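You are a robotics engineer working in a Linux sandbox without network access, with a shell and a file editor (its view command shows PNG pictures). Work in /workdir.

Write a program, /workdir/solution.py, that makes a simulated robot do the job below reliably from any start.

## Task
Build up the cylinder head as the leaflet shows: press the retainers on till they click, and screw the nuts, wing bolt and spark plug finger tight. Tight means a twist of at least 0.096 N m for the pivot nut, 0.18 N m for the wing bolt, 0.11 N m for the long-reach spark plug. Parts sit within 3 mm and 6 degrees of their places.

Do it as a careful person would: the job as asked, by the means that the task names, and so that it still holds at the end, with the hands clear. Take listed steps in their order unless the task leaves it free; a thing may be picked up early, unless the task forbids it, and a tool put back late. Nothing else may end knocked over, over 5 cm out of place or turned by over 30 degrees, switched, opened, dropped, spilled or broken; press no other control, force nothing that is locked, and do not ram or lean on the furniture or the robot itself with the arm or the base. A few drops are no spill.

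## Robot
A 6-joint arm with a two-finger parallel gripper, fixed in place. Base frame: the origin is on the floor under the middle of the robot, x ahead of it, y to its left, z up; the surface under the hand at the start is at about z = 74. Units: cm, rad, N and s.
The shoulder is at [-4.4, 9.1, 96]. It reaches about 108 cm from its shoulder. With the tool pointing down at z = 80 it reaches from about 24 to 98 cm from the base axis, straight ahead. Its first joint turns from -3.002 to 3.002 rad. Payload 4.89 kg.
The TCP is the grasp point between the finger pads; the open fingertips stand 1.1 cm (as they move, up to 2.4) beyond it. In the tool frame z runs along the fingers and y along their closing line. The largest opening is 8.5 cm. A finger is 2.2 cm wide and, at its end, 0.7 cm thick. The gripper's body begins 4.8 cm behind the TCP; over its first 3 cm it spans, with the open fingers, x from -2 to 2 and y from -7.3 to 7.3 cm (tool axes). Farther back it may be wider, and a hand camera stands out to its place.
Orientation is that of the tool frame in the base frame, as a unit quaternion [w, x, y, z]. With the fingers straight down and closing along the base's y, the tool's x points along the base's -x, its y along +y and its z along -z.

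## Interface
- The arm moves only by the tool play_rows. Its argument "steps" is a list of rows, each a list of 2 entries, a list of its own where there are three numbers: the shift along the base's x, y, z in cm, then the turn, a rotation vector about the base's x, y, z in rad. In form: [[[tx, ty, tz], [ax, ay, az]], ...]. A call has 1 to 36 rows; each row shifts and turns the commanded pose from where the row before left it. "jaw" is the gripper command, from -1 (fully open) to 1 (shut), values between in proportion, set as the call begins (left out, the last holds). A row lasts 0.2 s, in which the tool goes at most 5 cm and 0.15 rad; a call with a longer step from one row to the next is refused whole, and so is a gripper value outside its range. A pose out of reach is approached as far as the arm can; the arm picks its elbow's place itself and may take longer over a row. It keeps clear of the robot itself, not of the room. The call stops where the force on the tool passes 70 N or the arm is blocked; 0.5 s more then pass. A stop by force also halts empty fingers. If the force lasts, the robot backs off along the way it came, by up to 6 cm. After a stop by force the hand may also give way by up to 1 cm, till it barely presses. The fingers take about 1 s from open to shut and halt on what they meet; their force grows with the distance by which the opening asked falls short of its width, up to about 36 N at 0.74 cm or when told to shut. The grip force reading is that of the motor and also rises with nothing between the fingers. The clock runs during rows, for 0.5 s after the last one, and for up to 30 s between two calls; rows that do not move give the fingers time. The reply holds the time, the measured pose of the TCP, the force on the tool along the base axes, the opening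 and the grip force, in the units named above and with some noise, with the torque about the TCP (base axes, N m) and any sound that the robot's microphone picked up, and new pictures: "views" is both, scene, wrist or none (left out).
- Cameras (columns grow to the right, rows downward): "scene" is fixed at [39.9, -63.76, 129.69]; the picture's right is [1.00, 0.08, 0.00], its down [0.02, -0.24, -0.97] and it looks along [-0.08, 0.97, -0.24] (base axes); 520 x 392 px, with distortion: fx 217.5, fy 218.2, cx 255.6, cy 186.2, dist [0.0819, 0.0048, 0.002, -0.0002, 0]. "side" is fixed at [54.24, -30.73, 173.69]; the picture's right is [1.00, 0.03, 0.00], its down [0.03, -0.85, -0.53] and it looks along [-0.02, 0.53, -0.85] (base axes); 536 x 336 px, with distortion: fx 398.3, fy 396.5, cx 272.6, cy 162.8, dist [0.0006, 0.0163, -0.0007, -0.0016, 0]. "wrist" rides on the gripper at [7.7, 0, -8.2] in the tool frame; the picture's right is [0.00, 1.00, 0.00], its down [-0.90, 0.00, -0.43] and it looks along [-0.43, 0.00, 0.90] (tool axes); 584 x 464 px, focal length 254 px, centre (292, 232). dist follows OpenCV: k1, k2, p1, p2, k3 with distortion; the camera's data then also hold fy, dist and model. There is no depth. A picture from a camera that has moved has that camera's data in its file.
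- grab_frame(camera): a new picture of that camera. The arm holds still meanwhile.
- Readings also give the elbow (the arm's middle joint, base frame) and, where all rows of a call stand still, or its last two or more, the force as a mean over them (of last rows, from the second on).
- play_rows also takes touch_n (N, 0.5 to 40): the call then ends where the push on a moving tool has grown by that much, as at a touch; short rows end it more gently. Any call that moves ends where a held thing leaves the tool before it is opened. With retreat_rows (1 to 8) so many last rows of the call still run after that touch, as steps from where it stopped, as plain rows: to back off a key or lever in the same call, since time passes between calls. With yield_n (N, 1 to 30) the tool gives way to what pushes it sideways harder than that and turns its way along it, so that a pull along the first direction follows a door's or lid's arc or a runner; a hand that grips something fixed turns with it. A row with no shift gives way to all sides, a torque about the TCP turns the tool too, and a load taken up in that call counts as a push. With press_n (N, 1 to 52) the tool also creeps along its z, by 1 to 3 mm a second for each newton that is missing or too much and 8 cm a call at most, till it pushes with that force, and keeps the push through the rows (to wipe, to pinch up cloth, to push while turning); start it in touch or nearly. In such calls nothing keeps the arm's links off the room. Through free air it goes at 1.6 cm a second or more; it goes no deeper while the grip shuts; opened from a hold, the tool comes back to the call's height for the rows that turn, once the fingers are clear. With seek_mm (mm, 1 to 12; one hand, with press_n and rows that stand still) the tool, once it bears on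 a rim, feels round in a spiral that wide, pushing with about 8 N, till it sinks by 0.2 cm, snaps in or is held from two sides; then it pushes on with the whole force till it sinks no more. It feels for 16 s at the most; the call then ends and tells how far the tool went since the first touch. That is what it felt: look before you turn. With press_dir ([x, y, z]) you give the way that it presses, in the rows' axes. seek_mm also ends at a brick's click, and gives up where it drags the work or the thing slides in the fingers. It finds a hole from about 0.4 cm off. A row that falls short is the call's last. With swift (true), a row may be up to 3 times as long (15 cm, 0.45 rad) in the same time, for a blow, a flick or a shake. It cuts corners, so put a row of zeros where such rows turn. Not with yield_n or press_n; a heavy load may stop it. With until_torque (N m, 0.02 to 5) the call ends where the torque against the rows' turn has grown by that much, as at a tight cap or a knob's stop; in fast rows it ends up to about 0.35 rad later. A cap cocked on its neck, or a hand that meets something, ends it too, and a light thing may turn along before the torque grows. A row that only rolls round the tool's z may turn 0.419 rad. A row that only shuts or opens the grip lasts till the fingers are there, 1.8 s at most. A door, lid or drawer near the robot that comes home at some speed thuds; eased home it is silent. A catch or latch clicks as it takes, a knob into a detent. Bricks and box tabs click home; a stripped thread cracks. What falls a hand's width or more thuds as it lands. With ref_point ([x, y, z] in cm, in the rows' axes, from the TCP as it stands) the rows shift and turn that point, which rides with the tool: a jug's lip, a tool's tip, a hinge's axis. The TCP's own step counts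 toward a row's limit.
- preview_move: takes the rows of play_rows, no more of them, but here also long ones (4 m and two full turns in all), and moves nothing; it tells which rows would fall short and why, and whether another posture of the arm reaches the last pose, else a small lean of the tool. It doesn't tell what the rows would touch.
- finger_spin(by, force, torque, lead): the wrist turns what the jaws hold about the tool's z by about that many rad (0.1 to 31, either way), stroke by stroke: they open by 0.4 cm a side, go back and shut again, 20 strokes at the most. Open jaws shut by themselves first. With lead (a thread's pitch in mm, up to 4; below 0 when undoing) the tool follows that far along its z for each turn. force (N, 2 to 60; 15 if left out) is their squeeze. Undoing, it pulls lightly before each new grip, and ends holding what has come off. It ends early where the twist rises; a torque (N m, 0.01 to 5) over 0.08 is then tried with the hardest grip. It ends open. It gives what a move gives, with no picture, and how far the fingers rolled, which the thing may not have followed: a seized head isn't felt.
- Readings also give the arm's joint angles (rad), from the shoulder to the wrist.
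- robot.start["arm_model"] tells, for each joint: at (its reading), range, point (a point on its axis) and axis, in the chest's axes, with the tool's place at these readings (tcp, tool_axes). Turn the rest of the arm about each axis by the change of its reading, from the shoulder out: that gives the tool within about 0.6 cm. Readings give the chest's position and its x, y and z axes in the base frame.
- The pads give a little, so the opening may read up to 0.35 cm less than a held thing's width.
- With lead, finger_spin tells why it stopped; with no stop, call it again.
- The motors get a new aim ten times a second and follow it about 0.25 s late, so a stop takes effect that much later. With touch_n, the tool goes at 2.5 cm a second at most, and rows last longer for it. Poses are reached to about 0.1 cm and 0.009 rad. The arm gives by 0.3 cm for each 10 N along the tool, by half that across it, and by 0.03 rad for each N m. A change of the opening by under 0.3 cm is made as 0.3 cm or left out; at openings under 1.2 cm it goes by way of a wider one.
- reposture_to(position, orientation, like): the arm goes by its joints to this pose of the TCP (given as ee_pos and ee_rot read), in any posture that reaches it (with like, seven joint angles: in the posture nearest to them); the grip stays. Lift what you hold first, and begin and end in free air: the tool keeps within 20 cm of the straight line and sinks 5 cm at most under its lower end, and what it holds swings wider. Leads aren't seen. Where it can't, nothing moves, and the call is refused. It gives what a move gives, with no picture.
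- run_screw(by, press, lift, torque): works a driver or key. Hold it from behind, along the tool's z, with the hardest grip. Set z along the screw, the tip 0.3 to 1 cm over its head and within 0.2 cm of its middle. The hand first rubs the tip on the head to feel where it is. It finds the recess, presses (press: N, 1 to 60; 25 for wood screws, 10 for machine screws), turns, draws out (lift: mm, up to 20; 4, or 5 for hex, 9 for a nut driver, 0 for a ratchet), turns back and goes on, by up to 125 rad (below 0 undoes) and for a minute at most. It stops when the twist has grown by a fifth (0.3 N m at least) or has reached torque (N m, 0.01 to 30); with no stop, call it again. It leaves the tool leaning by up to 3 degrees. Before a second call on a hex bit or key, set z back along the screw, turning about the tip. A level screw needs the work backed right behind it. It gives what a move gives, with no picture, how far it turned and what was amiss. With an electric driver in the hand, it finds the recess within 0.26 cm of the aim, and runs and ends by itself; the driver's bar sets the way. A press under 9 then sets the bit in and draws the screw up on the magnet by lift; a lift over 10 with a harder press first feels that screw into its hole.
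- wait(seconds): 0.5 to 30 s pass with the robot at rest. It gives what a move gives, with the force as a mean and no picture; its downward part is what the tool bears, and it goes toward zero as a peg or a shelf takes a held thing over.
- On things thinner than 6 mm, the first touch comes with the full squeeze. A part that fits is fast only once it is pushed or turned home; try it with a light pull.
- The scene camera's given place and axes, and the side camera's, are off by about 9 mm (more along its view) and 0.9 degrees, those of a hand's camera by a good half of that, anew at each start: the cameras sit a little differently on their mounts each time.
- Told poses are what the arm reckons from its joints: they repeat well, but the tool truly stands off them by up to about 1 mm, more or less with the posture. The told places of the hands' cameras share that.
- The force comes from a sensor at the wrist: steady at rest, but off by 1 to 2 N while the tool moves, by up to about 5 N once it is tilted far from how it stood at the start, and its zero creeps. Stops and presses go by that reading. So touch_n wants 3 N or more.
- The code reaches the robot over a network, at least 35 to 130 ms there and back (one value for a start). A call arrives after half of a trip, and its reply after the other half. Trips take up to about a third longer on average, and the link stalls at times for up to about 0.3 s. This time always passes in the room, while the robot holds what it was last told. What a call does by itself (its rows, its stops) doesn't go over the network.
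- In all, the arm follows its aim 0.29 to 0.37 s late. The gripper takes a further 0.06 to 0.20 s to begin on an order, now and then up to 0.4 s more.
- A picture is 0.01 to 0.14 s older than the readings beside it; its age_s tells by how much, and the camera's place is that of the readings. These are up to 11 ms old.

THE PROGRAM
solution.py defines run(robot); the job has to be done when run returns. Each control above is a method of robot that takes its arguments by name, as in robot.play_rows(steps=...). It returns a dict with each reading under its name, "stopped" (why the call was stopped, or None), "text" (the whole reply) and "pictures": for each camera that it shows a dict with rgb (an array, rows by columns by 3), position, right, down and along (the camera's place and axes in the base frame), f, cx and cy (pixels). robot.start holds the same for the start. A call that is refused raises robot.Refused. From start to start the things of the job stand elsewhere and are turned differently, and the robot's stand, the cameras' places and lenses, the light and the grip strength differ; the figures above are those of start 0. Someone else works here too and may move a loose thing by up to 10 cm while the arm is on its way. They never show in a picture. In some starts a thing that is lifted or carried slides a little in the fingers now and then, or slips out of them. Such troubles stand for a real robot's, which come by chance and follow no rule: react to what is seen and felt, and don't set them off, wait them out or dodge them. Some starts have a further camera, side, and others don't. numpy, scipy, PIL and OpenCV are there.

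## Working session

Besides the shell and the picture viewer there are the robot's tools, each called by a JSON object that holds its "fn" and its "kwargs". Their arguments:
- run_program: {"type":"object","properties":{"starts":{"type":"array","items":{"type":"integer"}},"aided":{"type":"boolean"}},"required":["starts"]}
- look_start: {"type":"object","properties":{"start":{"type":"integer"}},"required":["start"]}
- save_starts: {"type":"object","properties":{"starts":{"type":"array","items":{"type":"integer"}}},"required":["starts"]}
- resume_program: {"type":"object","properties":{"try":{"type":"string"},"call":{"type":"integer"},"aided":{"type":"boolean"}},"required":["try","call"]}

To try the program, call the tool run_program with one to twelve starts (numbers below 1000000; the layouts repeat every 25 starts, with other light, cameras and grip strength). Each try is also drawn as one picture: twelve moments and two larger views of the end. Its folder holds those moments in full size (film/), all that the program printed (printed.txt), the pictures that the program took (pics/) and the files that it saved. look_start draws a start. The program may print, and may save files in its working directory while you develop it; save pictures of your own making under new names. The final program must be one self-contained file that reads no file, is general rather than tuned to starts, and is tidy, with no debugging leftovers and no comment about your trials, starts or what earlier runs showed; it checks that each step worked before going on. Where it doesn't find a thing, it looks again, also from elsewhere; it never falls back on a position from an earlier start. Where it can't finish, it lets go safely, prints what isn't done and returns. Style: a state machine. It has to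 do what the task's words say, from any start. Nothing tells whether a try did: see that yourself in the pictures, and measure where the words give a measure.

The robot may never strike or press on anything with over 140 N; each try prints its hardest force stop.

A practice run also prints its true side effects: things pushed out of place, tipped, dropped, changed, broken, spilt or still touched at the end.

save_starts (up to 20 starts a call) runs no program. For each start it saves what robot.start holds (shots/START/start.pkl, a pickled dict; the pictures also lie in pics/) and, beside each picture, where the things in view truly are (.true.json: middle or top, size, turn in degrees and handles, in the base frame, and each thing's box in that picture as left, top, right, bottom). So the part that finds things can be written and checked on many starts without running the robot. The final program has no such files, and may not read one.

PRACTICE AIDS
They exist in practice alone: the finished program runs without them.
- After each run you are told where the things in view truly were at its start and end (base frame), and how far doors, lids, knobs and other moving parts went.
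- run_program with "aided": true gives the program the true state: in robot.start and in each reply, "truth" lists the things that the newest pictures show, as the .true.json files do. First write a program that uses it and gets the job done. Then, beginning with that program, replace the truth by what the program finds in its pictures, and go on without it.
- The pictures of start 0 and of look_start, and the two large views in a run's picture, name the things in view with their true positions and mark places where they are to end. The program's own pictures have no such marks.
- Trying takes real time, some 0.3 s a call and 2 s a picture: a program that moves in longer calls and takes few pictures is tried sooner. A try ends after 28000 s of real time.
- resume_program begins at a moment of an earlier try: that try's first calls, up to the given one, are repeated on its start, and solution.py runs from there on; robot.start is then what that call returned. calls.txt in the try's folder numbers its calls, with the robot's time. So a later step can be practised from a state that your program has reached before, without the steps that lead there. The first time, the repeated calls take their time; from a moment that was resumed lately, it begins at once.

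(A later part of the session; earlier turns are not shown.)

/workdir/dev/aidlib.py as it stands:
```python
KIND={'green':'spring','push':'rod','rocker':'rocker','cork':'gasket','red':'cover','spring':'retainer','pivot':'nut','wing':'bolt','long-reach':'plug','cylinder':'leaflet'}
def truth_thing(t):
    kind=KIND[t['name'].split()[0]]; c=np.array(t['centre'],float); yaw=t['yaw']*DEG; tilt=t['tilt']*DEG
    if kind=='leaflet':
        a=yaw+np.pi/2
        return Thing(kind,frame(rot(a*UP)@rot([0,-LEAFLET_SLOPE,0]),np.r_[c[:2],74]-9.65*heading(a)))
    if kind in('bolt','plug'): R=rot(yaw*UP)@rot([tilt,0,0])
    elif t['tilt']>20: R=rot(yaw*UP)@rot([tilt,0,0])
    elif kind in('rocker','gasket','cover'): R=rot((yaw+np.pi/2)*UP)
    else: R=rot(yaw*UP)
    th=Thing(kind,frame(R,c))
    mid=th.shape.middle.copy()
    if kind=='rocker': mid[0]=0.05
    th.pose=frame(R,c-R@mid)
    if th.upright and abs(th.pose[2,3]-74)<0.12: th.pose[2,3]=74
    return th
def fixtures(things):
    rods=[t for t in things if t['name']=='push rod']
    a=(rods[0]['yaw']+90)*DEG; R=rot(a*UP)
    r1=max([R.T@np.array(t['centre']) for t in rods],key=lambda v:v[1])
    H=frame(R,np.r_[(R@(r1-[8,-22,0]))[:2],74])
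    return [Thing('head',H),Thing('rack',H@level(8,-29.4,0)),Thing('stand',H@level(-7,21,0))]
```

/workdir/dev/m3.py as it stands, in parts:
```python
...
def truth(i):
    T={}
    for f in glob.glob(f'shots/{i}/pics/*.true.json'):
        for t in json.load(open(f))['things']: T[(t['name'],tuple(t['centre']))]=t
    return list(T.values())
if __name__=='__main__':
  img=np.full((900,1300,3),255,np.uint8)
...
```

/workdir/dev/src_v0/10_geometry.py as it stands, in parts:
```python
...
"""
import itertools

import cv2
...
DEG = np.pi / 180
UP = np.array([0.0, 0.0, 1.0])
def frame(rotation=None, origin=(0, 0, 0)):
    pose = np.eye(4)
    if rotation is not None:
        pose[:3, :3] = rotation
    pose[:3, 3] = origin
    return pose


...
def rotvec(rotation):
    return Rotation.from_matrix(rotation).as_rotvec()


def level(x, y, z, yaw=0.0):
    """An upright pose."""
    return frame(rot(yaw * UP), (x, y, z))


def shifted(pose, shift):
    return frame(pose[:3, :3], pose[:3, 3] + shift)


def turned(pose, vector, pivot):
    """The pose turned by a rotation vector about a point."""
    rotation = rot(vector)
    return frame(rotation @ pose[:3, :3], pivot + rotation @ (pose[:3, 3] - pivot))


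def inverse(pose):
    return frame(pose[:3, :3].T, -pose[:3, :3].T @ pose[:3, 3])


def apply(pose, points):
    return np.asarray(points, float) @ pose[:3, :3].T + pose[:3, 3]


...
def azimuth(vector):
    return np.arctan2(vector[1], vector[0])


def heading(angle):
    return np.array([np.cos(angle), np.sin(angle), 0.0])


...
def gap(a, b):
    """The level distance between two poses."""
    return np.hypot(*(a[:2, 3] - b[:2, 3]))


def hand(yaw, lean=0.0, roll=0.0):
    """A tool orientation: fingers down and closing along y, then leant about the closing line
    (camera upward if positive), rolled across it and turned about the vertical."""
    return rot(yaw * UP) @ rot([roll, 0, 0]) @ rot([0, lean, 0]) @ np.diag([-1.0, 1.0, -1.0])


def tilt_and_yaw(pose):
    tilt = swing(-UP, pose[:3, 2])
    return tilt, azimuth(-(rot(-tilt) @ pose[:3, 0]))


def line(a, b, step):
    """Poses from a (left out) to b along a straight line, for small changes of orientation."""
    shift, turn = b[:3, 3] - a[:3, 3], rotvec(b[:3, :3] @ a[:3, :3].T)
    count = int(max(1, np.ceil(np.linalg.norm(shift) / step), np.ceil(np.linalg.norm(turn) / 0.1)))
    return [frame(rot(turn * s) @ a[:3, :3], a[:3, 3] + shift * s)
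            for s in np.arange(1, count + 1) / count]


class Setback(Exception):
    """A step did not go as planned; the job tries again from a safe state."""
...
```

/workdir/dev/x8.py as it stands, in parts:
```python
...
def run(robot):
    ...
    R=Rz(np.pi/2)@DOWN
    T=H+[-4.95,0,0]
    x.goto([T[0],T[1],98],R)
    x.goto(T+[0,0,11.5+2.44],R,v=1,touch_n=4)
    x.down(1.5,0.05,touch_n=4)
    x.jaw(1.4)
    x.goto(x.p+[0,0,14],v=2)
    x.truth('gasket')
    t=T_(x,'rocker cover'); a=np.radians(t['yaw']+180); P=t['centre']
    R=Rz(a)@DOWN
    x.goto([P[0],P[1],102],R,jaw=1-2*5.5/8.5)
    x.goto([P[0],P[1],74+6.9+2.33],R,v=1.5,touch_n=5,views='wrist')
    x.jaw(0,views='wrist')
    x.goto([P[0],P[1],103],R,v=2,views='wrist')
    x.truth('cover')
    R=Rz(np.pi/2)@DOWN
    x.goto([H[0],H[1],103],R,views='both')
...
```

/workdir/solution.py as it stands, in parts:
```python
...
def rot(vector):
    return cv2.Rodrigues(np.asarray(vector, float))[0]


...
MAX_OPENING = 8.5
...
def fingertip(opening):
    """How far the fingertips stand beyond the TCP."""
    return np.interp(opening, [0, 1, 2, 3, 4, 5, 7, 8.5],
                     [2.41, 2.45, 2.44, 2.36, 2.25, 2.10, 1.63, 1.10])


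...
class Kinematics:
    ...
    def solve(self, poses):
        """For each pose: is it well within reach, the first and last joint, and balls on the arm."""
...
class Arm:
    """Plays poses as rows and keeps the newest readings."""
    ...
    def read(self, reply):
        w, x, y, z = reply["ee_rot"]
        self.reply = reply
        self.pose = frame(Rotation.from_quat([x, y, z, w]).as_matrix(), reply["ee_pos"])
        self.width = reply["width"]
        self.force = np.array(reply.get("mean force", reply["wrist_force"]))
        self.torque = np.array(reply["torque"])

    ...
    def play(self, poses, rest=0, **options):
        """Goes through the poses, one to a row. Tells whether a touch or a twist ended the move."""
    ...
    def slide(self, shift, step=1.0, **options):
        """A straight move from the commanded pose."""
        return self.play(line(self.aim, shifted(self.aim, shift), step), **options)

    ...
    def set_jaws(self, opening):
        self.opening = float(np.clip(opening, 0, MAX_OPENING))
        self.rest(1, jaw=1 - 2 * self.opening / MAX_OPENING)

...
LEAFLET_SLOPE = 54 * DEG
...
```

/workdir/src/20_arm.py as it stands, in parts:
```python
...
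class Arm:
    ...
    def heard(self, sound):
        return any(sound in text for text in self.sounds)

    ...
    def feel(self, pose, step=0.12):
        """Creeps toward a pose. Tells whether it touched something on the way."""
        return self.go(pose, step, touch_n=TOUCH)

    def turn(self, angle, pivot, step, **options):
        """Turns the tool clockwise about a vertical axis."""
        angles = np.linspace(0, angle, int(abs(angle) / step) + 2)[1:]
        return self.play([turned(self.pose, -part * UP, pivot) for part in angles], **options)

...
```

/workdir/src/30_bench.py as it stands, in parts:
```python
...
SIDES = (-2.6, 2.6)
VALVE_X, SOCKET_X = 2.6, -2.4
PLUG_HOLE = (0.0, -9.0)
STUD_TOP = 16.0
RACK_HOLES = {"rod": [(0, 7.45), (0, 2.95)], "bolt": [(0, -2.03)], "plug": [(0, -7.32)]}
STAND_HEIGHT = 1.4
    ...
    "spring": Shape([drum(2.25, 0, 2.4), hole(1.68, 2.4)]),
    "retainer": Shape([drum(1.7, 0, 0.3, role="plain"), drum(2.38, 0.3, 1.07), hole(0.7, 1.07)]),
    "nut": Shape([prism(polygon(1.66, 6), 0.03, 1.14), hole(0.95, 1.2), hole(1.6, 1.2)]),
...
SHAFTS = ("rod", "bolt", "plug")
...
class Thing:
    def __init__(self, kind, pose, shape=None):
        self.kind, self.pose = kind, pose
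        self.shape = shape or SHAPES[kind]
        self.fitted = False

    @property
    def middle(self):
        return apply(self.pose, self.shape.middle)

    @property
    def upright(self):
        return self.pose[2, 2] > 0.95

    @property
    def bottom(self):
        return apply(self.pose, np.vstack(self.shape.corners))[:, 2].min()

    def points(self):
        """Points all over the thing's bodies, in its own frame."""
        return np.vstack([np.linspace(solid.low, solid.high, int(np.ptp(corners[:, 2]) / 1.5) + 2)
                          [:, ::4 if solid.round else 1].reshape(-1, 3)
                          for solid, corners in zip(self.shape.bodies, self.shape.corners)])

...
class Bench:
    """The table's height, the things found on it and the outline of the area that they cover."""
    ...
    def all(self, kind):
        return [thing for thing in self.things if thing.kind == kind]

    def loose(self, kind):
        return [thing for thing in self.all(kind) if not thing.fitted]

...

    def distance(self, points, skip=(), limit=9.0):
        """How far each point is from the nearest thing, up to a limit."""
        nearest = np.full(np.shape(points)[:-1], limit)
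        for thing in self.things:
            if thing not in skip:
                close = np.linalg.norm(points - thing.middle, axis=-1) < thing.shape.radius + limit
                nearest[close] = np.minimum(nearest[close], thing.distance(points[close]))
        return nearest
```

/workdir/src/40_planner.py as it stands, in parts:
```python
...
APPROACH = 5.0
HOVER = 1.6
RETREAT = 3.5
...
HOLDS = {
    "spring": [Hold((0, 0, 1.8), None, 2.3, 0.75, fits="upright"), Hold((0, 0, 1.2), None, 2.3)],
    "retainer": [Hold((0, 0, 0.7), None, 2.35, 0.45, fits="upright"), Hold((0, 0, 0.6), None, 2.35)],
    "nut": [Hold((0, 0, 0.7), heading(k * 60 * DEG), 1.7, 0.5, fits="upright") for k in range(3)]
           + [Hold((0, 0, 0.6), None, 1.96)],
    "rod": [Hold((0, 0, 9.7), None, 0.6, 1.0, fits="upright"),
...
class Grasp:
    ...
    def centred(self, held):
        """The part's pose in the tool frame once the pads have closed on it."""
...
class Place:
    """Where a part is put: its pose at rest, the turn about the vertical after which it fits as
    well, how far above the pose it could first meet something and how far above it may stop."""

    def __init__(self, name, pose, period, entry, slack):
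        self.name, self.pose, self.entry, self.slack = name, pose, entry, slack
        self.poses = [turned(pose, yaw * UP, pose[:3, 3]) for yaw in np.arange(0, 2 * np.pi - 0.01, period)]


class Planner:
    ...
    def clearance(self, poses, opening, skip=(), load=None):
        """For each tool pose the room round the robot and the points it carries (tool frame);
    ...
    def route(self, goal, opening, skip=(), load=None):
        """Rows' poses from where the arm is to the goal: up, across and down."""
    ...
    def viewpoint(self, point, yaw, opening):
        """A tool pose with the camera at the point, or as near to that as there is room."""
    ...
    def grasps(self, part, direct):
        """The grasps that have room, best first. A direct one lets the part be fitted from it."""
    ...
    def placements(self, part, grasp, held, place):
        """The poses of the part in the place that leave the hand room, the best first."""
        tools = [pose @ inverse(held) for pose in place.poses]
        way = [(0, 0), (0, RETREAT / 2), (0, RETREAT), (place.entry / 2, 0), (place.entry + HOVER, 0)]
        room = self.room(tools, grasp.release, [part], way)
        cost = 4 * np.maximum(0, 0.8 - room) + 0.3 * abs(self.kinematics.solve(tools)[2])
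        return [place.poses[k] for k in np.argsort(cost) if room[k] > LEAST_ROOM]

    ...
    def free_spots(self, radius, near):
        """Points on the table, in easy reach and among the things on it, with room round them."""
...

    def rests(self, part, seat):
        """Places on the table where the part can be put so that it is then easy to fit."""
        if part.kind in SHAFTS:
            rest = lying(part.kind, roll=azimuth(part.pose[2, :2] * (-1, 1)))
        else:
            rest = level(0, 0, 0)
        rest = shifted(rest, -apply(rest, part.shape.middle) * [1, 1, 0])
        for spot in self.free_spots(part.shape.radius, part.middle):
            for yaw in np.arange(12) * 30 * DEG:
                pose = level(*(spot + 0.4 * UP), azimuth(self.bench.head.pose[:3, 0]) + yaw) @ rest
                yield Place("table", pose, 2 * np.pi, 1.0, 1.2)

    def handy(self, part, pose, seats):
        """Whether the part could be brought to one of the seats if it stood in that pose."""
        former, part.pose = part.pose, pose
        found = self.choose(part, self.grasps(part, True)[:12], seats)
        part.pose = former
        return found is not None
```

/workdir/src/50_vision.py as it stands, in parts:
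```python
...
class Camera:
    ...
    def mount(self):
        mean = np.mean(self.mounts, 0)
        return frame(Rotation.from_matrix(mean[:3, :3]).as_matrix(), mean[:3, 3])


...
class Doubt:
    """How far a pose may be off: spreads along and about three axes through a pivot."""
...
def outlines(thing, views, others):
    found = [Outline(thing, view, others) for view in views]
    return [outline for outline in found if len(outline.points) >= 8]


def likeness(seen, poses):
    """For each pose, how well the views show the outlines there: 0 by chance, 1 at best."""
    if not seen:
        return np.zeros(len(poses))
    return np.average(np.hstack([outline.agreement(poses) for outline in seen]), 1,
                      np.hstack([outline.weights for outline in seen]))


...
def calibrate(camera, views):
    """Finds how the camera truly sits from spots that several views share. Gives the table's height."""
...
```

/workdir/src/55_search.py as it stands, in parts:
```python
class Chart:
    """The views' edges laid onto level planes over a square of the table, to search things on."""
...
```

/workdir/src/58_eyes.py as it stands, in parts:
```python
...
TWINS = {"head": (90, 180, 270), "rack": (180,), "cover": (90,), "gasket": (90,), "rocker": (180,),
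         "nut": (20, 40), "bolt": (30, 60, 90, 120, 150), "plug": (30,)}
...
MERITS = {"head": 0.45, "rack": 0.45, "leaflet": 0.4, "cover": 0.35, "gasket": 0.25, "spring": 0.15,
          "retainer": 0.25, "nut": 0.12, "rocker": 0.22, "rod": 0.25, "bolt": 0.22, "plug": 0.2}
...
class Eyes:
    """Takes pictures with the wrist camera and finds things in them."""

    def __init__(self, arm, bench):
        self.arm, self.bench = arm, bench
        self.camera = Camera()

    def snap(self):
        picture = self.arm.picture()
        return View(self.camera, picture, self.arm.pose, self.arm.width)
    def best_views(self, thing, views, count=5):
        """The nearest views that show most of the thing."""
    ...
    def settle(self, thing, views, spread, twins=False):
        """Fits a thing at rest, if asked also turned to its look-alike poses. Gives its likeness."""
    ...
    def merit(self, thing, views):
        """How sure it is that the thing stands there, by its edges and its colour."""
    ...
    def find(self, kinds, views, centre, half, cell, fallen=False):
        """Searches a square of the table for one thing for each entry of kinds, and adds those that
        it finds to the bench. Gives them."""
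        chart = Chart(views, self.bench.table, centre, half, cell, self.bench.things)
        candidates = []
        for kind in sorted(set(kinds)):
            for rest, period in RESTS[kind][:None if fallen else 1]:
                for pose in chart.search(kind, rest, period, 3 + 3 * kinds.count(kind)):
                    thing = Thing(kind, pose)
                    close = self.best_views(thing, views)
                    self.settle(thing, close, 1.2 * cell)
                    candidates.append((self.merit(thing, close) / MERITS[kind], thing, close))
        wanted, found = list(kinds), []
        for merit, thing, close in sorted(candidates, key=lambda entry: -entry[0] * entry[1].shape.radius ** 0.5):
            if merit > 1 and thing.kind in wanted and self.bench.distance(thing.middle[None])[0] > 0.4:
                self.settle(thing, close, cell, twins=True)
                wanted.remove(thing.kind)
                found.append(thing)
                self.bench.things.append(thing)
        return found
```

```bash
cd /workdir; rm -f runs/029_*/cal.pkl; cat > src/60_job.py <<'EOF'


# ---------------------------------------------------------------------------------------------
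# The job
# ---------------------------------------------------------------------------------------------

TABLE_GUESS = 74.0
ANY_WAY = 15 * DEG
STROKE_END = 2.7
MOST_SETBACKS = 8


class Step:
    """A part and its place on the head. Its foot clears everything at 'clear', has to find its way
    in at 'entry', comes to rest at 'rests' (or up to 'slack' higher) and is home at 'ends'."""

    def __init__(self, kind, at, clear, entry, rests, slack, ends, period=ANY_WAY):
        self.kind, self.at, self.period = kind, at, period
        self.clear, self.entry, self.rests, self.slack, self.ends = clear, entry, rests, slack, ends


STEPS = (
    [Step("spring", (VALVE_X, y), STUD_TOP, 13.5, 10.03, 0.6, 10.03) for y in SIDES]
    + [Step("retainer", (VALVE_X, y), STUD_TOP, 13.5, 12.2, 0.6, 12.13) for y in SIDES]
    + [Step("rod", (SOCKET_X, y), STUD_TOP, 10.6, 3.45, 1.0, 3.45) for y in SIDES]
    + [Step("rocker", (0, y), STUD_TOP, STUD_TOP, 13.6, 0.6, 13.6, FULL) for y in SIDES]
    + [Step("nut", (0, y), STUD_TOP, STUD_TOP, 15.65, 0.5, 15.0) for y in SIDES]
    + [Step("gasket", (0, 0), 16.3, 11.0, 10.9, 0.5, 10.03, np.pi),
       Step("cover", (0, 0), 16.3, 10.9, 10.3, 0.28, 10.3, np.pi),
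       Step("bolt", (0, 0), 18.4, 18.4, 11.4, 0.4, 10.75),
       Step("plug", PLUG_HOLE, 8.5, 8.5, 7.15, 0.6, 6.55)])
NAMES = {"spring": "valve spring", "retainer": "spring retainer", "rod": "push rod", "rocker": "rocker arm",
         "nut": "pivot nut", "gasket": "cover gasket", "cover": "rocker cover", "bolt": "wing bolt",
         "plug": "spark plug"}
LARGE = ("head", "rack", "cover", "gasket")


class Wrench:
    """How the fingers turn a threaded part: their tips' height over the table, their opening
    between strokes, the turn of a stroke, the most strokes, the twist to end at, and their tilt."""

    def __init__(self, tips, opening, stroke, strokes, twist, tilt=0.0):
        self.tips, self.opening, self.tilt = tips, opening, tilt
        self.stroke, self.strokes, self.twist = stroke, strokes, twist


# The plug is run down by its insulator and tightened by its hexagon, which is close to the cover.
WRENCHES = {
    "nut": [Wrench(15.3, 2.8, 300 * DEG, 13, 0.2)],
    "bolt": [Wrench(19.5, 4.6, 180 * DEG, 19, 0.33)],
    "plug": [Wrench(12.75, 2.1, 305 * DEG, 7, 0.06), Wrench(9.5, 3.2, 56 * DEG, 6, 0.25, 12 * DEG)],
}

# Where the camera looks down from, in the head's frame, and how the hand is turned there.
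SURVEY_HEIGHT = 30.0
SURVEY_SPOTS = ([(x, y, 0) for x, row in ((-25, (15, -15, -40)), (-5, (-40, -15, 15)), (12, (15, -15, -40)))
                 for y in row]
                + [(10, -50, 90), (10, -28, 90), (10, -8, 90), (10, 18, -90),
                   (-15, 18, -90), (-15, -8, -90), (-15, -28, -90), (-15, -48, 90)])
WORK_AREA = ((-3, -15, 0), 52)


class State(enum.Enum):
    ORIENT = enum.auto()
    SURVEY = enum.auto()
    CHOOSE = enum.auto()
    SEARCH = enum.auto()
    FETCH = enum.auto()
    PUT = enum.auto()
    FASTEN = enum.auto()
    CHECK = enum.auto()
    RECOVER = enum.auto()
    FINISH = enum.auto()
    DONE = enum.auto()


class Job:
    """The state machine. Each state is the method of its name, and gives the next state."""

    def __init__(self, robot):
        self.arm = Arm(robot)
        self.bench = Bench(TABLE_GUESS)
        self.planner = Planner(self.arm, self.bench)
        self.eyes = Eyes(self.arm, self.bench)
        self.steps = list(STEPS)
        self.views = []
        self.part = self.grasp = self.place = None
        self.held = None
        self.lost = None
        self.setback, self.setbacks = None, 0
        self.resume = State.ORIENT

    def run(self):
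        state = State.ORIENT
        while state is not State.DONE:
            try:
                state = getattr(self, state.name.lower())()
            except Setback as setback:
                self.setback, self.setbacks = setback, self.setbacks + 1
                state = State.RECOVER if self.setbacks < MOST_SETBACKS else State.FINISH

    # ----- Moving and looking -----

    def travel(self, goal, opening=MAX_OPENING):
        self.arm.play(self.planner.route(goal, opening), rest=1, jaw=self.arm.jaw(opening))

    def carry(self, goal):
        load = apply(self.held, self.part.points())
        self.arm.play(self.planner.route(goal, self.arm.width, [self.part], load), rest=1)

    def look_from(self, pose, opening=MAX_OPENING):
        self.travel(pose, opening)
        return self.eyes.snap()

    def look_down(self, point, yaw, opening=MAX_OPENING):
        return self.look_from(self.planner.viewpoint(point, yaw, opening), opening)

    def tour(self, origin, spots):
        yaw = azimuth(origin[:3, 0])
        return [self.look_down(apply(origin, (x, y, SURVEY_HEIGHT)), yaw + turn * DEG) for x, y, turn in spots]

    def look_round(self, point, rolls):
        """Views with the hand straight over a point and the camera on several sides of it."""
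        straight = self.arm.kinematics.solve([frame(hand(0), point)])[2][0]
        rolls = sorted(rolls, reverse=self.arm.roll > 0)
        return [self.look_from(frame(hand(straight - roll * DEG), point)) for roll in rolls]

    def missing(self):
        """The kinds of the things that the job needs and whose places are not known."""
        needed = collections.Counter([step.kind for step in STEPS] + ["head", "rack"])
        return list((needed - collections.Counter(thing.kind for thing in self.bench.things)).elements())

    def take_stock(self, views, centre, half, fallen):
        """Adds to the bench the missing things that the views show."""
        bench, eyes = self.bench, self.eyes
        eyes.find([kind for kind in self.missing() if kind in LARGE], views, centre, half, 0.35, fallen)
        if bench.all("gasket") and not bench.all("stand"):
            bench.things.append(Thing("stand", shifted(bench.all("gasket")[0].pose, -STAND_HEIGHT * UP)))
        for kind in SHAFTS:
            for place in self.rack_holes(kind):
                if kind in self.missing():
                    eyes.find_at(Thing(kind, place.pose), views)
        eyes.find([kind for kind in self.missing() if kind not in LARGE], views, centre, half, 0.18, fallen)

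    def feel_table(self):
        """Touches the table lightly: pictures alone leave its height open by a centimetre or so."""
        spot = self.planner.free_spots(2.0, self.arm.pose[:3, 3])[0]
        touching = frame(hand(azimuth(spot)), spot + fingertip(1.0) * UP)
        self.travel(shifted(touching, APPROACH * UP), 1.0)
        self.arm.feel(shifted(touching, 2 * UP), 0.4)
        if not self.arm.feel(shifted(touching, -2.2 * UP)):
            raise Setback("the table is not where the pictures show it")
        self.eyes.raise_bench(self.arm.pose[2, 3] - touching[2, 3])
        self.arm.slide(APPROACH * UP)

    # ----- Places -----

    def seat(self):
        """The place of the present step's part."""
        step = self.steps[0]
        pose = self.bench.head.pose @ level(*step.at, step.rests)
        if step.kind == "bolt":
            pose[:2, 3] = apply(self.bench.all("cover")[0].pose, (0, 0, 8))[:2]
        return Place("seat", pose, step.period, step.clear - step.rests, step.entry - step.rests, step.slack)

    def rack_holes(self, kind):
        """The rack's free holes for a part of that kind."""
        foot = 1.1 if kind == "plug" else 0.0
        poses = [rack.pose @ level(*at, foot) for rack in self.bench.all("rack") for at in RACK_HOLES.get(kind, ())]
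        return [Place("rack", pose, ANY_WAY, 3 - foot, 3 - foot, 0.8) for pose in poses
                if all(gap(pose, other.pose) > 0.6 or not other.upright for other in self.bench.all(kind))]

    def plan(self):
        """Chooses a grasp, and where to bring the part with it: to its seat if that can be done,
        else into the rack or to a spot on the table from where it can."""
        planner, part = self.planner, self.part
        goals = [self.seat()] + ([] if part.upright else self.rack_holes(part.kind))
        found = (planner.choose(part, planner.grasps(part, True)[:12], goals)
                 or planner.choose_rest(part, planner.grasps(part, False), goals))
        if found is None:
            raise Setback(f"the {NAMES[part.kind]} cannot be taken where it is")
        self.grasp, self.place = found

    # ----- States -----

    def orient(self):
        """Looks over the bench from high up till it has found the head and the leaflet behind it."""
        arm, bench, eyes = self.arm, self.bench, self.eyes
        first, height = azimuth(arm.pose[:3, 3]), max(arm.pose[2, 3], TABLE_GUESS + 38)
        further = sorted(np.arange(-60, 61, 30) * DEG, key=lambda bearing: abs(bearing - first))
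        self.views = [eyes.snap()]
        for bearing in [first] + further[1:]:
            side = -DEG if bearing > 0 else DEG
            self.views += [self.look_from(frame(hand(bearing + side * yaw),
                                                radius * heading(bearing + side * aside) + height * UP))
                           for radius, aside, yaw in ((55, 0, 0), (70, 10, 60))]
            bench.things = []
            bench.table = calibrate(eyes.camera, self.views) or TABLE_GUESS
            if (eyes.find(["head"], self.views, 65 * heading(bearing), 50, 0.4)
                    and eyes.find(["leaflet"], self.views, bench.head.middle, 60, 0.7)):
                head, leaflet = bench.things
                head.pose = max((head.pose @ level(0, 0, 0, k * np.pi / 2) for k in range(4)),
                                key=lambda pose: pose[:3, 0] @ leaflet.pose[:3, 0])
                return State.SURVEY
        raise Setback("the cylinder head was not found")

    def survey(self):
        """Looks at the whole work area, learns how the camera sits, and finds all things."""
        bench, eyes = self.bench, self.eyes
        head, leaflet = bench.things
        views = self.tour(head.pose, SURVEY_SPOTS)
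        close = self.look_round(apply(head.pose, (0, 0, STUD_TOP + 6)), (-135, -45, 45, 135))
        table = calibrate(eyes.camera, self.views + views + close) or bench.table
        leaflet.pose, bench.table = shifted(leaflet.pose, (table - bench.table) * UP), table
        eyes.settle(leaflet, eyes.best_views(leaflet, self.views + views), 1.0)
        self.views, bench.things = [], [leaflet]
        self.take_stock(views + close, apply(head.pose, WORK_AREA[0]), WORK_AREA[1], False)
        if not bench.all("head"):
            raise Setback("the cylinder head was not found")
        eyes.settle(bench.head, close, 0.1)
        bench.outline_area()
        self.feel_table()
        self.resume, self.setbacks = State.CHOOSE, 0
        return State.SEARCH if self.missing() else State.CHOOSE

    def choose(self):
        """Takes the nearest part for the leaflet's next step."""
        if not self.steps:
            return State.FINISH
        parts = self.bench.loose(self.steps[0].kind)
        if not parts:
            return State.SEARCH
        if self.part not in parts:
            self.part = min(parts, key=lambda part: gap(part.pose, self.bench.head.pose))
        return State.FETCH

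    def search(self):
        """Looks for what is missing round where it was last, or else over the whole work area."""
        head = self.bench.head.pose
        if self.lost is None:
            origin = head @ level(*(6 * heading(2.4 * self.setbacks)))
            self.take_stock(self.tour(origin, SURVEY_SPOTS), apply(head, WORK_AREA[0]), WORK_AREA[1], True)
            if not self.bench.loose(self.steps[0].kind):
                raise Setback(f"the {NAMES[self.steps[0].kind]} was not found")
            return State.CHOOSE
        origin, self.lost = frame(head[:3, :3], (*self.lost[:2], self.bench.table)), None
        views = self.tour(origin, [(-8, 6, -45), (-8, -6, 45), (2, -9, 90), (2, 9, -90)])
        self.take_stock(views, origin[:3, 3], 24, True)
        return State.CHOOSE

    def lose(self, point):
        self.bench.things.remove(self.part)
        self.part, self.held, self.lost = None, None, point
        return State.SEARCH

    def fetch(self):
        """Looks at the part from above and from close by, grips it and lifts it."""
        arm, part = self.arm, self.part
        self.plan()
        above = part.middle + (part.top - part.middle[2] + 15) * UP
        views = [self.look_down(above, tilt_and_yaw(self.grasp.pose)[1], self.grasp.opening)]
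        while True:
            if not self.eyes.confirm(part, views):
                return self.lose(part.middle)
            self.plan()
            ready = shifted(self.grasp.pose, APPROACH * UP)
            if len(views) > 3 or len(views) > 1 and len(line(arm.pose, ready, 0.7)) <= 2:
                break
            views.append(self.look_from(ready, self.grasp.opening))
        self.travel(ready, self.grasp.opening)
        touched = any(arm.feel(shifted(self.grasp.pose, rise * UP), step) for rise, step in ((1, 0.4), (0, 0.15)))
        if touched:
            if arm.pose[2, 3] > self.grasp.pose[2, 3] + 0.25:
                raise Setback(f"the fingers met something beside the {NAMES[part.kind]}")
            arm.slide(0.12 * UP)
        arm.set_jaws(0)
        if not max(0.2, self.grasp.hold.width - 0.8) < arm.width < self.grasp.hold.width + 0.5:
            raise Setback(f"the fingers did not close on the {NAMES[part.kind]}")
        self.held = self.grasp.centred(inverse(arm.pose) @ part.pose)
        arm.slide((part.bottom < self.bench.table + 3) * 0 * UP + 4 * UP, 0.5)
        return State.PUT

    def put(self):
        """Carries the part over its place, lowers it in, and lets go unless it is to be turned."""
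        arm, part, place = self.arm, self.part, self.place
        poses = self.planner.placements(part, self.grasp, self.held, place)
        if not poses:
            raise Setback(f"there is no room to put the {NAMES[part.kind]} down")
        self.carry(shifted(poses[0], (place.clear + HOVER) * UP) @ inverse(self.held))
        arm.sounds = []
        self.insert(poses[0])
        part.pose = poses[0] if place.name != "table" else shifted(poses[0], (self.bench.table - Thing(part.kind, poses[0]).bottom) * UP)
        self.held = None
        if place.name == "seat" and part.kind in WRENCHES and arm.pose[2, 2] < -0.98:
            return State.FASTEN
        arm.set_jaws(self.grasp.release)
        arm.slide(-RETREAT * arm.pose[:3, 2], 0.7)
        return State.FASTEN if place.name == "seat" else State.FETCH

    def insert(self, pose):
        """Lowers the held part to the pose; where it meets a rim, tries again a little aside."""
        arm, height = self.arm, self.place.entry

        def tool(aside, rise):
            return shifted(pose, aside + rise * UP) @ inverse(self.held)

        for radius in (0.12, 0.22, 0.35):
            self.held = self.eyes.in_hand(self.part, self.held, self.grasp.hold)
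            for aside in [0 * UP] + [radius * heading(k * 60 * DEG + 5 * radius) for k in (0, 3, 1, 4, 2, 5)]:
                for rise, step in ((height + 0.7, 0.4), (height + 0.3, 0.2), (-0.6, 0.12)):
                    if arm.feel(tool(aside, rise), step):
                        break
                height = (arm.pose @ self.held)[2, 3] - pose[2, 3]
                if height < self.place.slack:
                    return
                arm.slide(0.9 * UP, 0.3)
        raise Setback(f"the {NAMES[self.part.kind]} did not go into its place")

    def fasten(self):
        if self.part.kind == "retainer":
            self.press()
        for wrench in WRENCHES.get(self.part.kind, ()):
            tight = self.screw(wrench)
            if not tight and wrench is WRENCHES[self.part.kind][-1]:
                raise Setback(f"the {NAMES[self.part.kind]} did not get tight")
        return State.CHECK

    def press(self):
        """Pushes the retainer down its stem with the fingertips till it clicks."""
        arm = self.arm
        top = self.part.pose[:3, 3] + 1.07 * UP
        touching = frame(hand(tilt_and_yaw(arm.pose)[1]), top + fingertip(1.1) * UP)
        arm.set_jaws(1.1)
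        arm.go(shifted(touching, 1.2 * UP))
        unloaded = arm.force[2]
        arm.feel(shifted(touching, -0.5 * UP))
        while not arm.heard("snap") and abs(arm.force[2] - unloaded) < 52 and arm.pose[2, 3] > touching[2, 3] - 0.8:
            arm.slide(-0.25 * UP, 0.13, rest=2)
        arm.slide(6 * UP, 0.7)

    def screw(self, wrench):
        """Turns the part in strokes. Tells whether it took the wrench's twist."""
        arm, axis = self.arm, self.part.pose[:3, 3]
        tips = np.r_[axis[:2], self.bench.table + wrench.tips]
        if wrench.tilt:
            beside = azimuth(self.bench.head.pose[:3, 1]) + wrench.stroke / 2
            rotation = hand(beside, wrench.tilt)
        else:
            rotation = hand(tilt_and_yaw(arm.pose)[1] if arm.opening == 0 else azimuth(axis))
        start = frame(rotation, tips - fingertip(2.0) * rotation[:, 2])
        if wrench.tilt:
            start = shifted(start, (axis - (start[:3, 3] + 1.9 * rotation[:, 2])) * [1, 1, 0])
        if arm.opening > 0:
            self.travel(shifted(start, 6 * UP), wrench.opening)
            if arm.feel(shifted(start, 1 * UP), 0.3) or arm.feel(start, 0.2):
                raise Setback(f"the fingers did not get round the {NAMES[self.part.kind]}")
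        unloaded = arm.twist(4)
        tight = False
        for _ in range(wrench.strokes):
            arm.set_jaws(0)
            if arm.width < 0.2:
                raise Setback(f"the {NAMES[self.part.kind]} is not on its thread")
            tight = self.wind(wrench, wrench.stroke if wrench.tilt else STROKE_END - arm.roll, unloaded)
            arm.set_jaws(wrench.opening)
            if tight:
                break
            arm.turn(-wrench.stroke, axis if wrench.tilt else arm.pose[:3, 3], 0.14 if wrench.tilt else 0.4)
            arm.go(start if wrench.tilt else frame(hand(tilt_and_yaw(arm.pose)[1]), start[:3, 3]))
        arm.slide(6 * UP, 0.8)
        return tight

    def wind(self, wrench, angle, unloaded):
        """One stroke: quickly till the part resists, then bit by bit. Tells whether it is tight."""
        arm, end, careful = self.arm, self.arm.roll + angle, 0
        while end - arm.roll > 0.08:
            pivot = self.part.pose[:3, 3] if wrench.tilt else arm.pose[:3, 3]
            if not careful:
                stopped = arm.turn(end - arm.roll, pivot, 0.05 if wrench.tilt else 0.3, until_torque=0.06)
                careful = 10 * stopped
                continue
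            twist = arm.twist() - unloaded
            if twist > wrench.twist and arm.twist(3) - unloaded > wrench.twist:
                return True
            careful -= twist < 0.05
            arm.turn(0.035 if twist > wrench.twist / 2 else 0.06, pivot, 0.1)
        return False

    def check(self):
        """Looks whether the part sits where it should."""
        part, step = self.part, self.steps[0]
        part.pose = shifted(part.pose, (self.bench.table + step.ends - part.pose[2, 3]) * UP)
        goal = part.pose
        point = np.r_[part.middle[:2], max(part.top, self.bench.table + STUD_TOP) + 6]
        views = self.look_round(point, (-50, 50) if part.kind != "plug" else (-90, 0))
        self.eyes.inspect(part, views)
        part.pose = goal if part.kind != "cover" else part.pose
        part.fitted = True
        self.steps.pop(0)
        self.setbacks = 0
        return State.CHOOSE

    def recover(self):
        """Gets the hand clear after a setback, and takes the step up again."""
        arm = self.arm
        if isinstance(self.setback, Slip) and self.held is not None:
            point = apply(arm.pose @ self.held, self.part.shape.middle)
            arm.slide(3 * UP)
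            return self.lose(point)
        if self.held is not None:
            arm.slide(max(2.0, self.place.pose[2, 3] + self.place.clear + HOVER - (arm.pose @ self.held)[2, 3]) * UP, 0.5)
            return State.PUT
        arm.set_jaws(max(arm.opening, arm.width + 0.8))
        arm.slide(APPROACH * UP, 0.7)
        return self.resume

    def finish(self):
        """Takes the hand clear, and tells what is not done."""
        self.arm.slide(max(0, self.bench.table + 34 - self.arm.pose[2, 3]) * UP, 2.0)
        if self.steps:
            print(f"Not done, as {self.setback}:", ", ".join(NAMES[step.kind] for step in self.steps))
        return State.DONE


def run(robot):
    Job(robot).run()
EOF
python - <<'EOF'
p='/workdir/src/10_geometry.py'; s=open(p).read()
s=s.replace("import itertools\n","import collections\nimport enum\nimport itertools\n")
open(p,'w').write(s)

p='/workdir/src/30_bench.py'; s=open(p).read()
s=s.replace('''    def points(self):''','''    @property
    def top(self):
        return apply(self.pose, np.vstack(self.shape.corners))[:, 2].max()

    def points(self):''')
s=s.replace('''    def distance(self, points, skip=(), limit=9.0):''','''    def outline_area(self):
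        """Notes the area among the things, which is sure to be on the table."""
        spots = [thing.pose[:2, 3] for thing in self.things]
        self.area = cv2.convexHull(np.array(spots, np.float32))

    def distance(self, points, skip=(), limit=9.0):''')
open(p,'w').write(s)

p='/workdir/src/40_planner.py'; s=open(p).read()
s=s.replace('''    well, how far above the pose it could first meet something and how far above it may stop."""

    def __init__(self, name, pose, period, entry, slack):
        self.name, self.pose, self.entry, self.slack = name, pose, entry, slack
''','''    well, and how far above the pose it clears everything, has to find its way in, and may stop."""

    def __init__(self, name, pose, period, clear, entry, slack):
        self.name, self.pose = name, pose
        self.clear, self.entry, self.slack = clear, entry, slack
''')
s=s.replace("(place.entry / 2, 0), (place.entry + HOVER, 0)]","(place.clear / 2, 0), (place.clear + HOVER, 0)]")
s=s.replace('''    def rests(self, part, seat):
        """Places on the table where the part can be put so that it is then easy to fit."""''','''    def rests(self, part):
        """Places on the table where the part can be put down the right way up."""''')
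s=s.replace('''yield Place("table", pose, 2 * np.pi, 1.0, 1.2)''','''yield Place("table", pose, 2 * np.pi, 2.0, 0.6, 1.0)''')
i=s.index('    def handy(')
s=s[:i]+'''    def choose_rest(self, part, grasps, goals):
        """A grasp and a place on the table from where the part can be brought to one of the goals."""
        former = part.pose
        for place in self.rests(part):
            found = self.choose(part, grasps, [place])
            if found:
                part.pose = place.pose
                handy = self.choose(part, self.grasps(part, True)[:12], goals)
                part.pose = former
                if handy:
                    return found
        return None
'''
open(p,'w').write(s)

p='/workdir/src/58_eyes.py'; s=open(p).read()
s=s.replace('''        chart = Chart(views''','''        if not kinds:
            return []
        chart = Chart(views''')
s+='''
    def find_at(self, thing, views):
        """Adds the thing to the bench if the views show it about where its pose is."""
        close = self.best_views(thing, views)
        self.settle(thing, close, 0.2, twins=True)
        if self.merit(thing, close) > MERITS[thing.kind]:
            self.bench.things.append(thing)

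    def confirm(self, thing, views):
        """Fits a thing to close views. Tells whether the newest of them shows it there."""
        self.settle(thing, views, 0.25, twins=True)
        return likeness(outlines(thing, views[-1:], self.bench.things), thing.pose[None])[0] > 0.3

    def in_hand(self, part, held, hold):
        """The pose of the held part in the tool frame, as a picture shows it now."""
        view = self.snap()
        seen = Thing(part.kind, view.tool @ held)
        swivel = 0.04 if part.kind in SHAFTS else 0.015
        fit(seen, [view], [], Doubt(seen.pose, apply(seen.pose, hold.point), (0.12, 0.04, 0.1),
                                    (0.008, swivel, 0.008), view.tool[:3, :3]))
        return inverse(view.tool) @ seen.pose

    def inspect(self, part, views):
        """Fits a part that has been put on. Gives its likeness."""
        yaw = 0.05 * (part.kind in ("rocker", "gasket", "cover"))
        doubt = Doubt(part.pose, part.middle, (0.15, 0.15, 0.2), (0.02, 0.02, yaw))
        starts = [part.pose @ level(0, 0, 0, turn * DEG) for turn in (0, *TWINS[part.kind])] if part.kind in WRENCHES else [part.pose]
        results = []
        for part.pose in starts:
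            doubt = Doubt(part.pose, part.middle, (0.15, 0.15, 0.2), (0.02, 0.02, 0.15 if part.kind in WRENCHES else yaw))
            results.append((fit(part, views, self.bench.things, doubt), part.pose))
        best, part.pose = max(results, key=lambda result: result[0])
        return best

    def raise_bench(self, rise):
        """Corrects the height of all that was seen, and the camera's place along the tool."""
        self.camera.offset[:3] -= rise * self.camera.mount[2, :3]
        self.bench.table += rise
        for thing in self.bench.things:
            thing.pose = shifted(thing.pose, rise * UP)
'''
open(p,'w').write(s)
EOF
cat > dev/log.py <<'EOF'


import pickle,time,traceback,os
np.set_printoptions(precision=2,suppress=True,linewidth=200)
def f2(v): return '('+','.join('%.2f'%x for x in np.ravel(v))+')'
class Dev(Job):
    def __init__(s,robot):
        super().__init__(robot)
        s.out=open('log.txt','w'); s.n=0; s.truth=[]; s.saved=[]; s.notes=[]
        arm,eyes=s.arm,s.eyes
        call=arm.call
        def logged(rows,**o):
            s.n+=1
            try: return call(rows,**o)
            finally:
                r=arm.reply
                if 'views' in o: s.truth=r.get('truth',[])
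                s.out.write('    #%d t%.0f n%d %s p%s w%.2f f%s tq%.2f r%.2f %s %s\n'%(s.n,r['t'],len(rows),o or '',f2(arm.pose[:3,3]),arm.width,f2(arm.force),r['torque'][2],arm.roll,(r['stopped'] or '')[:45],[l for l in r['text'].splitlines() if l.startswith('heard')] or ''))
                if 'heard' in r['text'] and 'snap' not in r['text']: s.note([l for l in r['text'].splitlines() if l.startswith('heard')][0])
        arm.call=logged
        snap=eyes.snap
        def snapped():
            v=snap(); v.n=s.n
            s.saved.append(dict(n=s.n,state=s.state,pic={k:(cv2.imencode('.jpg',x,[cv2.IMWRITE_JPEG_QUALITY,97,cv2.IMWRITE_JPEG_SAMPLING_FACTOR,cv2.IMWRITE_JPEG_SAMPLING_FACTOR_444])[1] if k=='rgb' else x) for k,x in arm.reply['pictures']['wrist'].items()},pose=arm.pose.copy(),width=arm.width,truth=s.truth,offset=eyes.camera.offset.copy(),table=s.bench.table,
                things=[(t.kind,t.pose.copy(),t.fitted,t is s.part) for t in s.bench.things],held=None if s.held is None else s.held.copy()))
            return v
        eyes.snap=snapped
        ih=eyes.in_hand
        def in_hand(part,held,hold):
            new=ih(part,held,hold); d=new[:3,3]-held[:3,3]
            s.log('HAND %s change%s rot%s prior-err %s err %s'%(part.kind,f2(d),f2(rotvec(new[:3,:3]@held[:3,:3].T)/DEG),s.err(Thing(part.kind,arm.pose@held),arm.pose),s.err(Thing(part.kind,arm.pose@new),arm.pose)))
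            return new
        eyes.in_hand=in_hand
        cf=eyes.confirm
        def confirm(t,views):
            m=t.middle; ok=cf(t,views)
            s.log('CONF %s %s like %.2f moved%s err %s'%(t.kind,ok,likeness(outlines(t,views[-1:],s.bench.things),t.pose[None])[0],f2(t.middle-m),s.err(t)))
            return ok
        eyes.confirm=confirm
        ins=eyes.inspect
        def inspect(t,views):
            p=t.pose; l=ins(t,views); H=s.bench.head.pose
            s.log('INSP %s like %.2f off%s rot%s err %s truth %s'%(t.kind,l,f2((t.pose[:3,3]-p[:3,3])@H[:3,:3]),f2(rotvec(t.pose[:3,:3]@p[:3,:3].T)/DEG),s.err(t),s.raw(t)))
            return l
        eyes.inspect=inspect
    def match(s,t):
        c=[x for x in s.truth if KIND.get(x['name'].split()[0])==t.kind]
        return min(c,key=lambda x:np.linalg.norm(np.array(x['centre'])-t.middle)) if c else None
    def raw(s,t):
        x=s.match(t)
        return x and '%s y%.0f t%.0f'%(x['centre'],x['yaw'],x['tilt'])
    def err(s,t,tool=None):
        x=s.match(t)
        if not x: return '-'
        m=t.shape.middle.copy()
        if t.kind=='rocker': m[0]=0.05
        d=apply(t.pose,m)-x['centre']
        if tool is not None: d=d@tool[:3,:3]
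        return '%s tilt %.0f/%.0f'%(f2(d),np.degrees(np.arccos(np.clip(t.pose[2,2],-1,1))),x['tilt'])
    def log(s,text): s.out.write(text+'\n'); s.out.flush()
    def note(s,text): s.log('NOTE '+text); s.notes.append('#%d %s'%(s.n,text))
    def plan(s):
        t0=time.process_time(); super().plan(); g=s.grasp
        s.log('PLAN %s -> %s hold %d tilt %.0f open %.1f cost %.1f cpu %.1f'%(s.part.kind,s.place.name,HOLDS[s.part.kind].index(g.hold),np.degrees(np.arccos(-g.pose[2,2])),g.opening,g.cost,time.process_time()-t0))
    def insert(s,pose):
        n=s.n
        try: super().insert(pose)
        finally:
            if s.held is not None:
                d=(s.arm.pose@s.held)[:3,3]-pose[:3,3]
                s.log('INS %s %s calls %d d%s'%(s.part.kind,s.place.name,s.n-n,f2(d)))
                if s.n-n>9: s.notes.append('%s/%s %d calls'%(s.part.kind,s.place.name,s.n-n))
    def take_stock(s,views,*a):
        before=list(s.bench.things); super().take_stock(views,*a)
        s.log('STOCK '+'; '.join('%s %.2f %s'%(t.kind,s.eyes.merit(t,s.eyes.best_views(t,views)) if t.kind!='stand' else 0,f2(t.middle)) for t in s.bench.things if t not in before)+' MISSING %s'%s.missing())
    def feel_table(s):
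        z=s.bench.table; super().feel_table(); s.log('TABLE %.2f -> %.2f head %s yaw %.2f cam %s'%(z,s.bench.table,f2(s.bench.head.pose[:3,3]),azimuth(s.bench.head.pose[:3,0])/DEG,f2(s.eyes.camera.offset*[1,1,1,57,57,57])))
    def run(s):
        for st in State:
            name=st.name.lower()
            if hasattr(s,name):
                def wrapped(f=getattr(s,name),name=name):
                    s.state=name; s.log('== %s #%d %s cpu %.0f'%(name,s.n,s.steps[0].kind if s.steps else '',time.process_time()))
                    if name=='search': s.note('search '+s.steps[0].kind)
                    try: return f()
                    except Setback as e: s.note('%s(%s): %s'%(name,s.steps[0].kind if s.steps else '',e)); raise
                setattr(s,name,wrapped)
        try: super().run()
        except Exception: traceback.print_exc(limit=-3); s.log(traceback.format_exc())
        finally:
            pickle.dump(s.saved,open('views.pkl','wb')); s.out.close()
            print('left',len(s.steps),'calls',s.n,'cpu %.0f'%time.process_time(),'|',' | '.join(s.notes)[:700])
def run(robot): Dev(robot).run()
EOF
cat > dev/build.sh <<'EOF'
#!/bin/bash
cd /workdir
if [ "$1" = final ]; then cat src/[1-9]*.py > solution.py; else cat src/[1-9]*.py dev/aidlib.py dev/log.py > solution.py; fi
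python -c "import ast;ast.parse(open('solution.py').read())" && python -m pyflakes solution.py 2>/dev/null | head; wc -l solution.py
EOF
chmod +x dev/build.sh; dev/build.sh; grep -n "Refused" dev/*.py | head -3
```

```text
1856 solution.py
```

```bash
cd /workdir; cat dev/plan_test.py | head -30; ls shots/0 shots/0/pics
```

```text
import sys,time,pickle; sys.path.insert(0,'dev')
import glob
for f in sorted(glob.glob('src/[1-4]*.py'))+['dev/aidlib.py']: exec(open(f).read())
from m3 import truth
class Rb: pass
for i in range(25):
    rb=Rb(); rb.start=pickle.load(open(f'shots/{i}/start.pkl','rb'))
    arm=Arm(rb); b=Bench(74); T=truth(i)
    b.things=fixtures(T)+[truth_thing(t) for t in T]
    P=Planner(arm,b); out=[]; t0=time.time()
    for k in ('spring','retainer','rod','rocker','nut','gasket','cover','bolt','plug'):
        for p in b.all(k):
            g=P.grasps(p,True)
            if not g:
                g=P.grasps(p,False)
                q=apply(inverse(b.head.pose),p.middle)
                out.append(f"{k}({q[0]:.0f},{q[1]:.0f}) r{np.hypot(*p.middle[:2]):.0f}:"+(f"{len(g)} c{g[0].cost:.1f} w{g[0].hold.width}" if g else 'NONE'))
            b.things.remove(p)
    print(i,'%.1fs'%(time.time()-t0),out)
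shots/0:
pics
start.pkl

shots/0/pics:
000_scene.json
000_scene.png
000_scene.true.json
000_side.json
000_side.png
000_side.true.json
000_wrist.json
000_wrist.png
000_wrist.true.json
```

```bash
cd /workdir; cat > dev/plan_test.py <<'EOF'
import sys,time,pickle; sys.path.insert(0,'dev')
import glob
for f in sorted(glob.glob('src/[1-9]*.py'))+['dev/aidlib.py']: exec(compile(open(f).read(),f,'exec'))
from m3 import truth
class Rb: pass
def setup(i):
    rb=Rb(); rb.start=pickle.load(open(f'shots/{i}/start.pkl','rb'))
    J=Job(rb); b=J.bench; T=truth(i)
    b.things=fixtures(T)+[truth_thing(t) for t in T]
    if not b.all('leaflet'): b.things.append(Thing('leaflet',b.head.pose@level(20.2,-2,0)@frame(rot([0,-LEAFLET_SLOPE,0]))))
    b.outline_area(); return J
if __name__=='__main__':
  for i in range(int(sys.argv[1]),int(sys.argv[2])):
    J=setup(i); b=J.bench; out=[]; t0=time.time()
    while J.steps:
        st=J.steps[0]
        if J.choose() is State.SEARCH: out.append('MISSING '+st.kind); J.steps.pop(0); continue
        p=J.part; hist=[]
        for k in range(4):
            try: J.plan()
            except Setback as e: hist.append('NONE'); break
            g=J.grasp; held=inverse(g.pose)@p.pose
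            pose=J.planner.placements(p,g,held,J.place)[0]
            J.arm.pose=shifted(g.pose,4*UP); J.arm.width=g.hold.width
            try: J.planner.route(shifted(pose,(J.place.clear+HOVER)*UP)@inverse(held),g.hold.width,[p],apply(held,p.points()))
            except Setback: hist.append('NOROUTE')
            room=J.planner.room([pose@inverse(held)],g.release,[p],[(0,0)])[0]
            hist.append('%s(h%d t%.0f c%.1f%s)'%(J.place.name,HOLDS[p.kind].index(g.hold),np.degrees(np.arccos(-g.pose[2,2])),g.cost,' room%.2f'%room if room<.45 else ''))
            p.pose=pose if J.place.name!='table' else shifted(pose,-.4*UP)
            if J.place.name=='seat': break
        if len(hist)>1+(p.kind=='bolt') or 'NO' in ''.join(hist) or 'room' in ''.join(hist): out.append(p.kind+':'+'>'.join(hist))
        p.pose=b.head.pose@level(*st.at,st.ends); p.fitted=True; J.steps.pop(0)
    print(i,'%.1fs'%(time.time()-t0),out,flush=True)
EOF
(python dev/plan_test.py 0 13 > /tmp/f1.txt 2>&1 &) ; python dev/plan_test.py 13 25 > /tmp/f2.txt 2>&1; sleep 10; cat /tmp/f1.txt /tmp/f2.txt
```

```text
0 5.0s ['rocker:table(h0 t24 c1.7)>seat(h0 t0 c0.1)', 'rocker:table(h0 t12 c0.9)>seat(h0 t0 c0.2)', 'gasket:NONE', 'bolt:table(h1 t0 c0.4)>rack(h1 t45 c0.2)>seat(h0 t0 c0.1)']
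1 6.3s ['retainer:table(h0 t12 c0.9)>seat(h0 t0 c0.0)', 'rocker:table(h0 t24 c1.8)>seat(h0 t0 c0.0)', 'gasket:NONE', 'bolt:NOROUTE>table(h1 t22 c5.0)>rack(h1 t45 c0.0)>seat(h0 t0 c0.1)']
2 4.9s ['gasket:NONE', 'bolt:table(h1 t0 c0.4)>rack(h1 t45 c0.1)>seat(h0 t0 c0.0)']
3 5.3s ['gasket:NONE', 'bolt:table(h1 t0 c0.2)>rack(h1 t45 c0.1)>seat(h0 t0 c0.2)', 'plug:table(h4 t17 c3.4)>seat(h1 t45 c0.1)']
4 3.3s ['gasket:NONE', 'plug:table(h1 t12 c4.6)>seat(h1 t45 c0.0)']
5 2.7s ['gasket:NONE']
6 2.5s ['rocker:table(h0 t12 c1.0)>seat(h0 t0 c0.2)', 'gasket:NONE']
7 3.3s ['gasket:NONE']
8 3.3s ['gasket:NONE']
9 2.5s ['rocker:table(h0 t0 c0.0)>seat(h0 t0 c1.3)', 'gasket:NONE', 'bolt:table(h3 t0 c0.8)>rack(h1 t30 c1.0)>seat(h0 t0 c0.2)']
10 3.3s ['gasket:NONE', 'plug:table(h5 t0 c1.1)>seat(h1 t45 c0.0)']
11 3.6s ['gasket:NONE']
12 3.4s ['rocker:table(h3 t0 c0.9)>seat(h0 t0 c0.1)', 'nut:table(h3 t0 c0.9)>seat(h1 t0 c0.1)', 'gasket:NONE']
13 5.4s ['gasket:NONE', 'plug:table(h1 t0 c0.4)>seat(h1 t45 c0.0)']
14 5.1s ['rocker:table(h3 t0 c2.7)>seat(h0 t0 c0.3)', 'gasket:NONE', 'bolt:table(h1 t0 c0.4)>rack(h1 t30 c1.2)>seat(h0 t0 c0.1)']
15 5.1s ['rocker:table(h0 t24 c1.7)>seat(h0 t0 c0.1)', 'gasket:NONE']
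16 4.4s ['gasket:NONE']
17 5.4s ['rocker:table(h3 t0 c1.3)>seat(h0 t0 c0.0)', 'gasket:NONE', 'plug:table(h1 t0 c0.5)>seat(h1 t45 c0.1)']
18 4.9s ['retainer:table(h0 t12 c0.8)>seat(h0 t0 c0.0)', 'gasket:NONE']
19 3.5s ['spring:table(h0 t12 c0.8)>seat(h0 t0 c0.0)', 'gasket:NONE']
20 2.7s ['gasket:NONE']
21 4.4s ['retainer:table(h0 t12 c1.2)>seat(h0 t0 c0.0)', 'nut:table(h0 t12 c0.9)>seat(h1 t0 c0.0)', 'gasket:NONE', 'bolt:table(h1 t0 c0.2)>rack(h1 t45 c0.0)>seat(h0 t0 c0.2)']
22 3.0s ['gasket:NONE', 'bolt:table(h3 t0 c0.9)>rack(h1 t45 c0.0)>seat(h0 t0 c0.2)']
23 4.1s ['gasket:NONE', 'plug:table(h4 t0 c1.0)>seat(h1 t45 c0.0)']
24 4.7s ['gasket:NONE', 'bolt:table(h1 t12 c2.1)>rack(h1 t45 c0.0)>seat(h0 t0 c0.2)']
```

```bash
cd /workdir; cat > /tmp/t.py <<'EOF'
import sys; sys.argv=['x']; sys.path.insert(0,'dev')
from plan_test import *
np.set_printoptions(precision=2,suppress=True)
J=setup(1); b=J.bench
while J.steps[0].kind!='gasket':
    st=J.steps.pop(0); p=b.loose(st.kind)[0]; p.pose=b.head.pose@level(*st.at,st.ends); p.fitted=True
p=b.loose('gasket')[0]; G=J.planner.grasps(p,True); print(len(G))
g=G[0]; held=inverse(g.pose)@p.pose; pl=J.seat()
for pose in pl.poses:
  for w in (1.5,1.3):
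    T=pose@inverse(held)
    print(w,apply(inverse(b.head.pose),T[:3,3]),J.planner.clearance([shifted(T,h*UP) for h in (0,.5,1,1.75,2.7,3.5,7)],w,[p]))
p=b.loose('bolt')[0]; print(apply(inverse(b.head.pose),[p.pose[:3,3],p.middle]))
g=J.planner.grasps(p,False)[0]; held=inverse(g.pose)@p.pose
print(J.planner.clearance([shifted(g.pose,h*UP) for h in range(0,16,2)],.6,[p],apply(held,p.points())))
EOF
python /tmp/t.py
```

```text
8
1.5 [ 5.03  0.   13.24] [-0.14  0.27  0.42  0.42  0.65  0.65  2.97]
1.3 [ 5.03  0.   13.24] [-0.1   0.3   0.46  0.46  0.67  0.67  2.99]
1.5 [-5.03  0.   13.24] [0.15 0.47 0.68 0.89 0.93 0.93 3.08]
1.3 [-5.03  0.   13.24] [0.2  0.51 0.75 0.93 0.98 0.98 3.11]
[[ 9.31  1.83  0.27]
 [ 8.8  -3.    0.7 ]]
[0.21 1.31 1.69 2.03 1.65 1.85 3.28 3.5 ]
```

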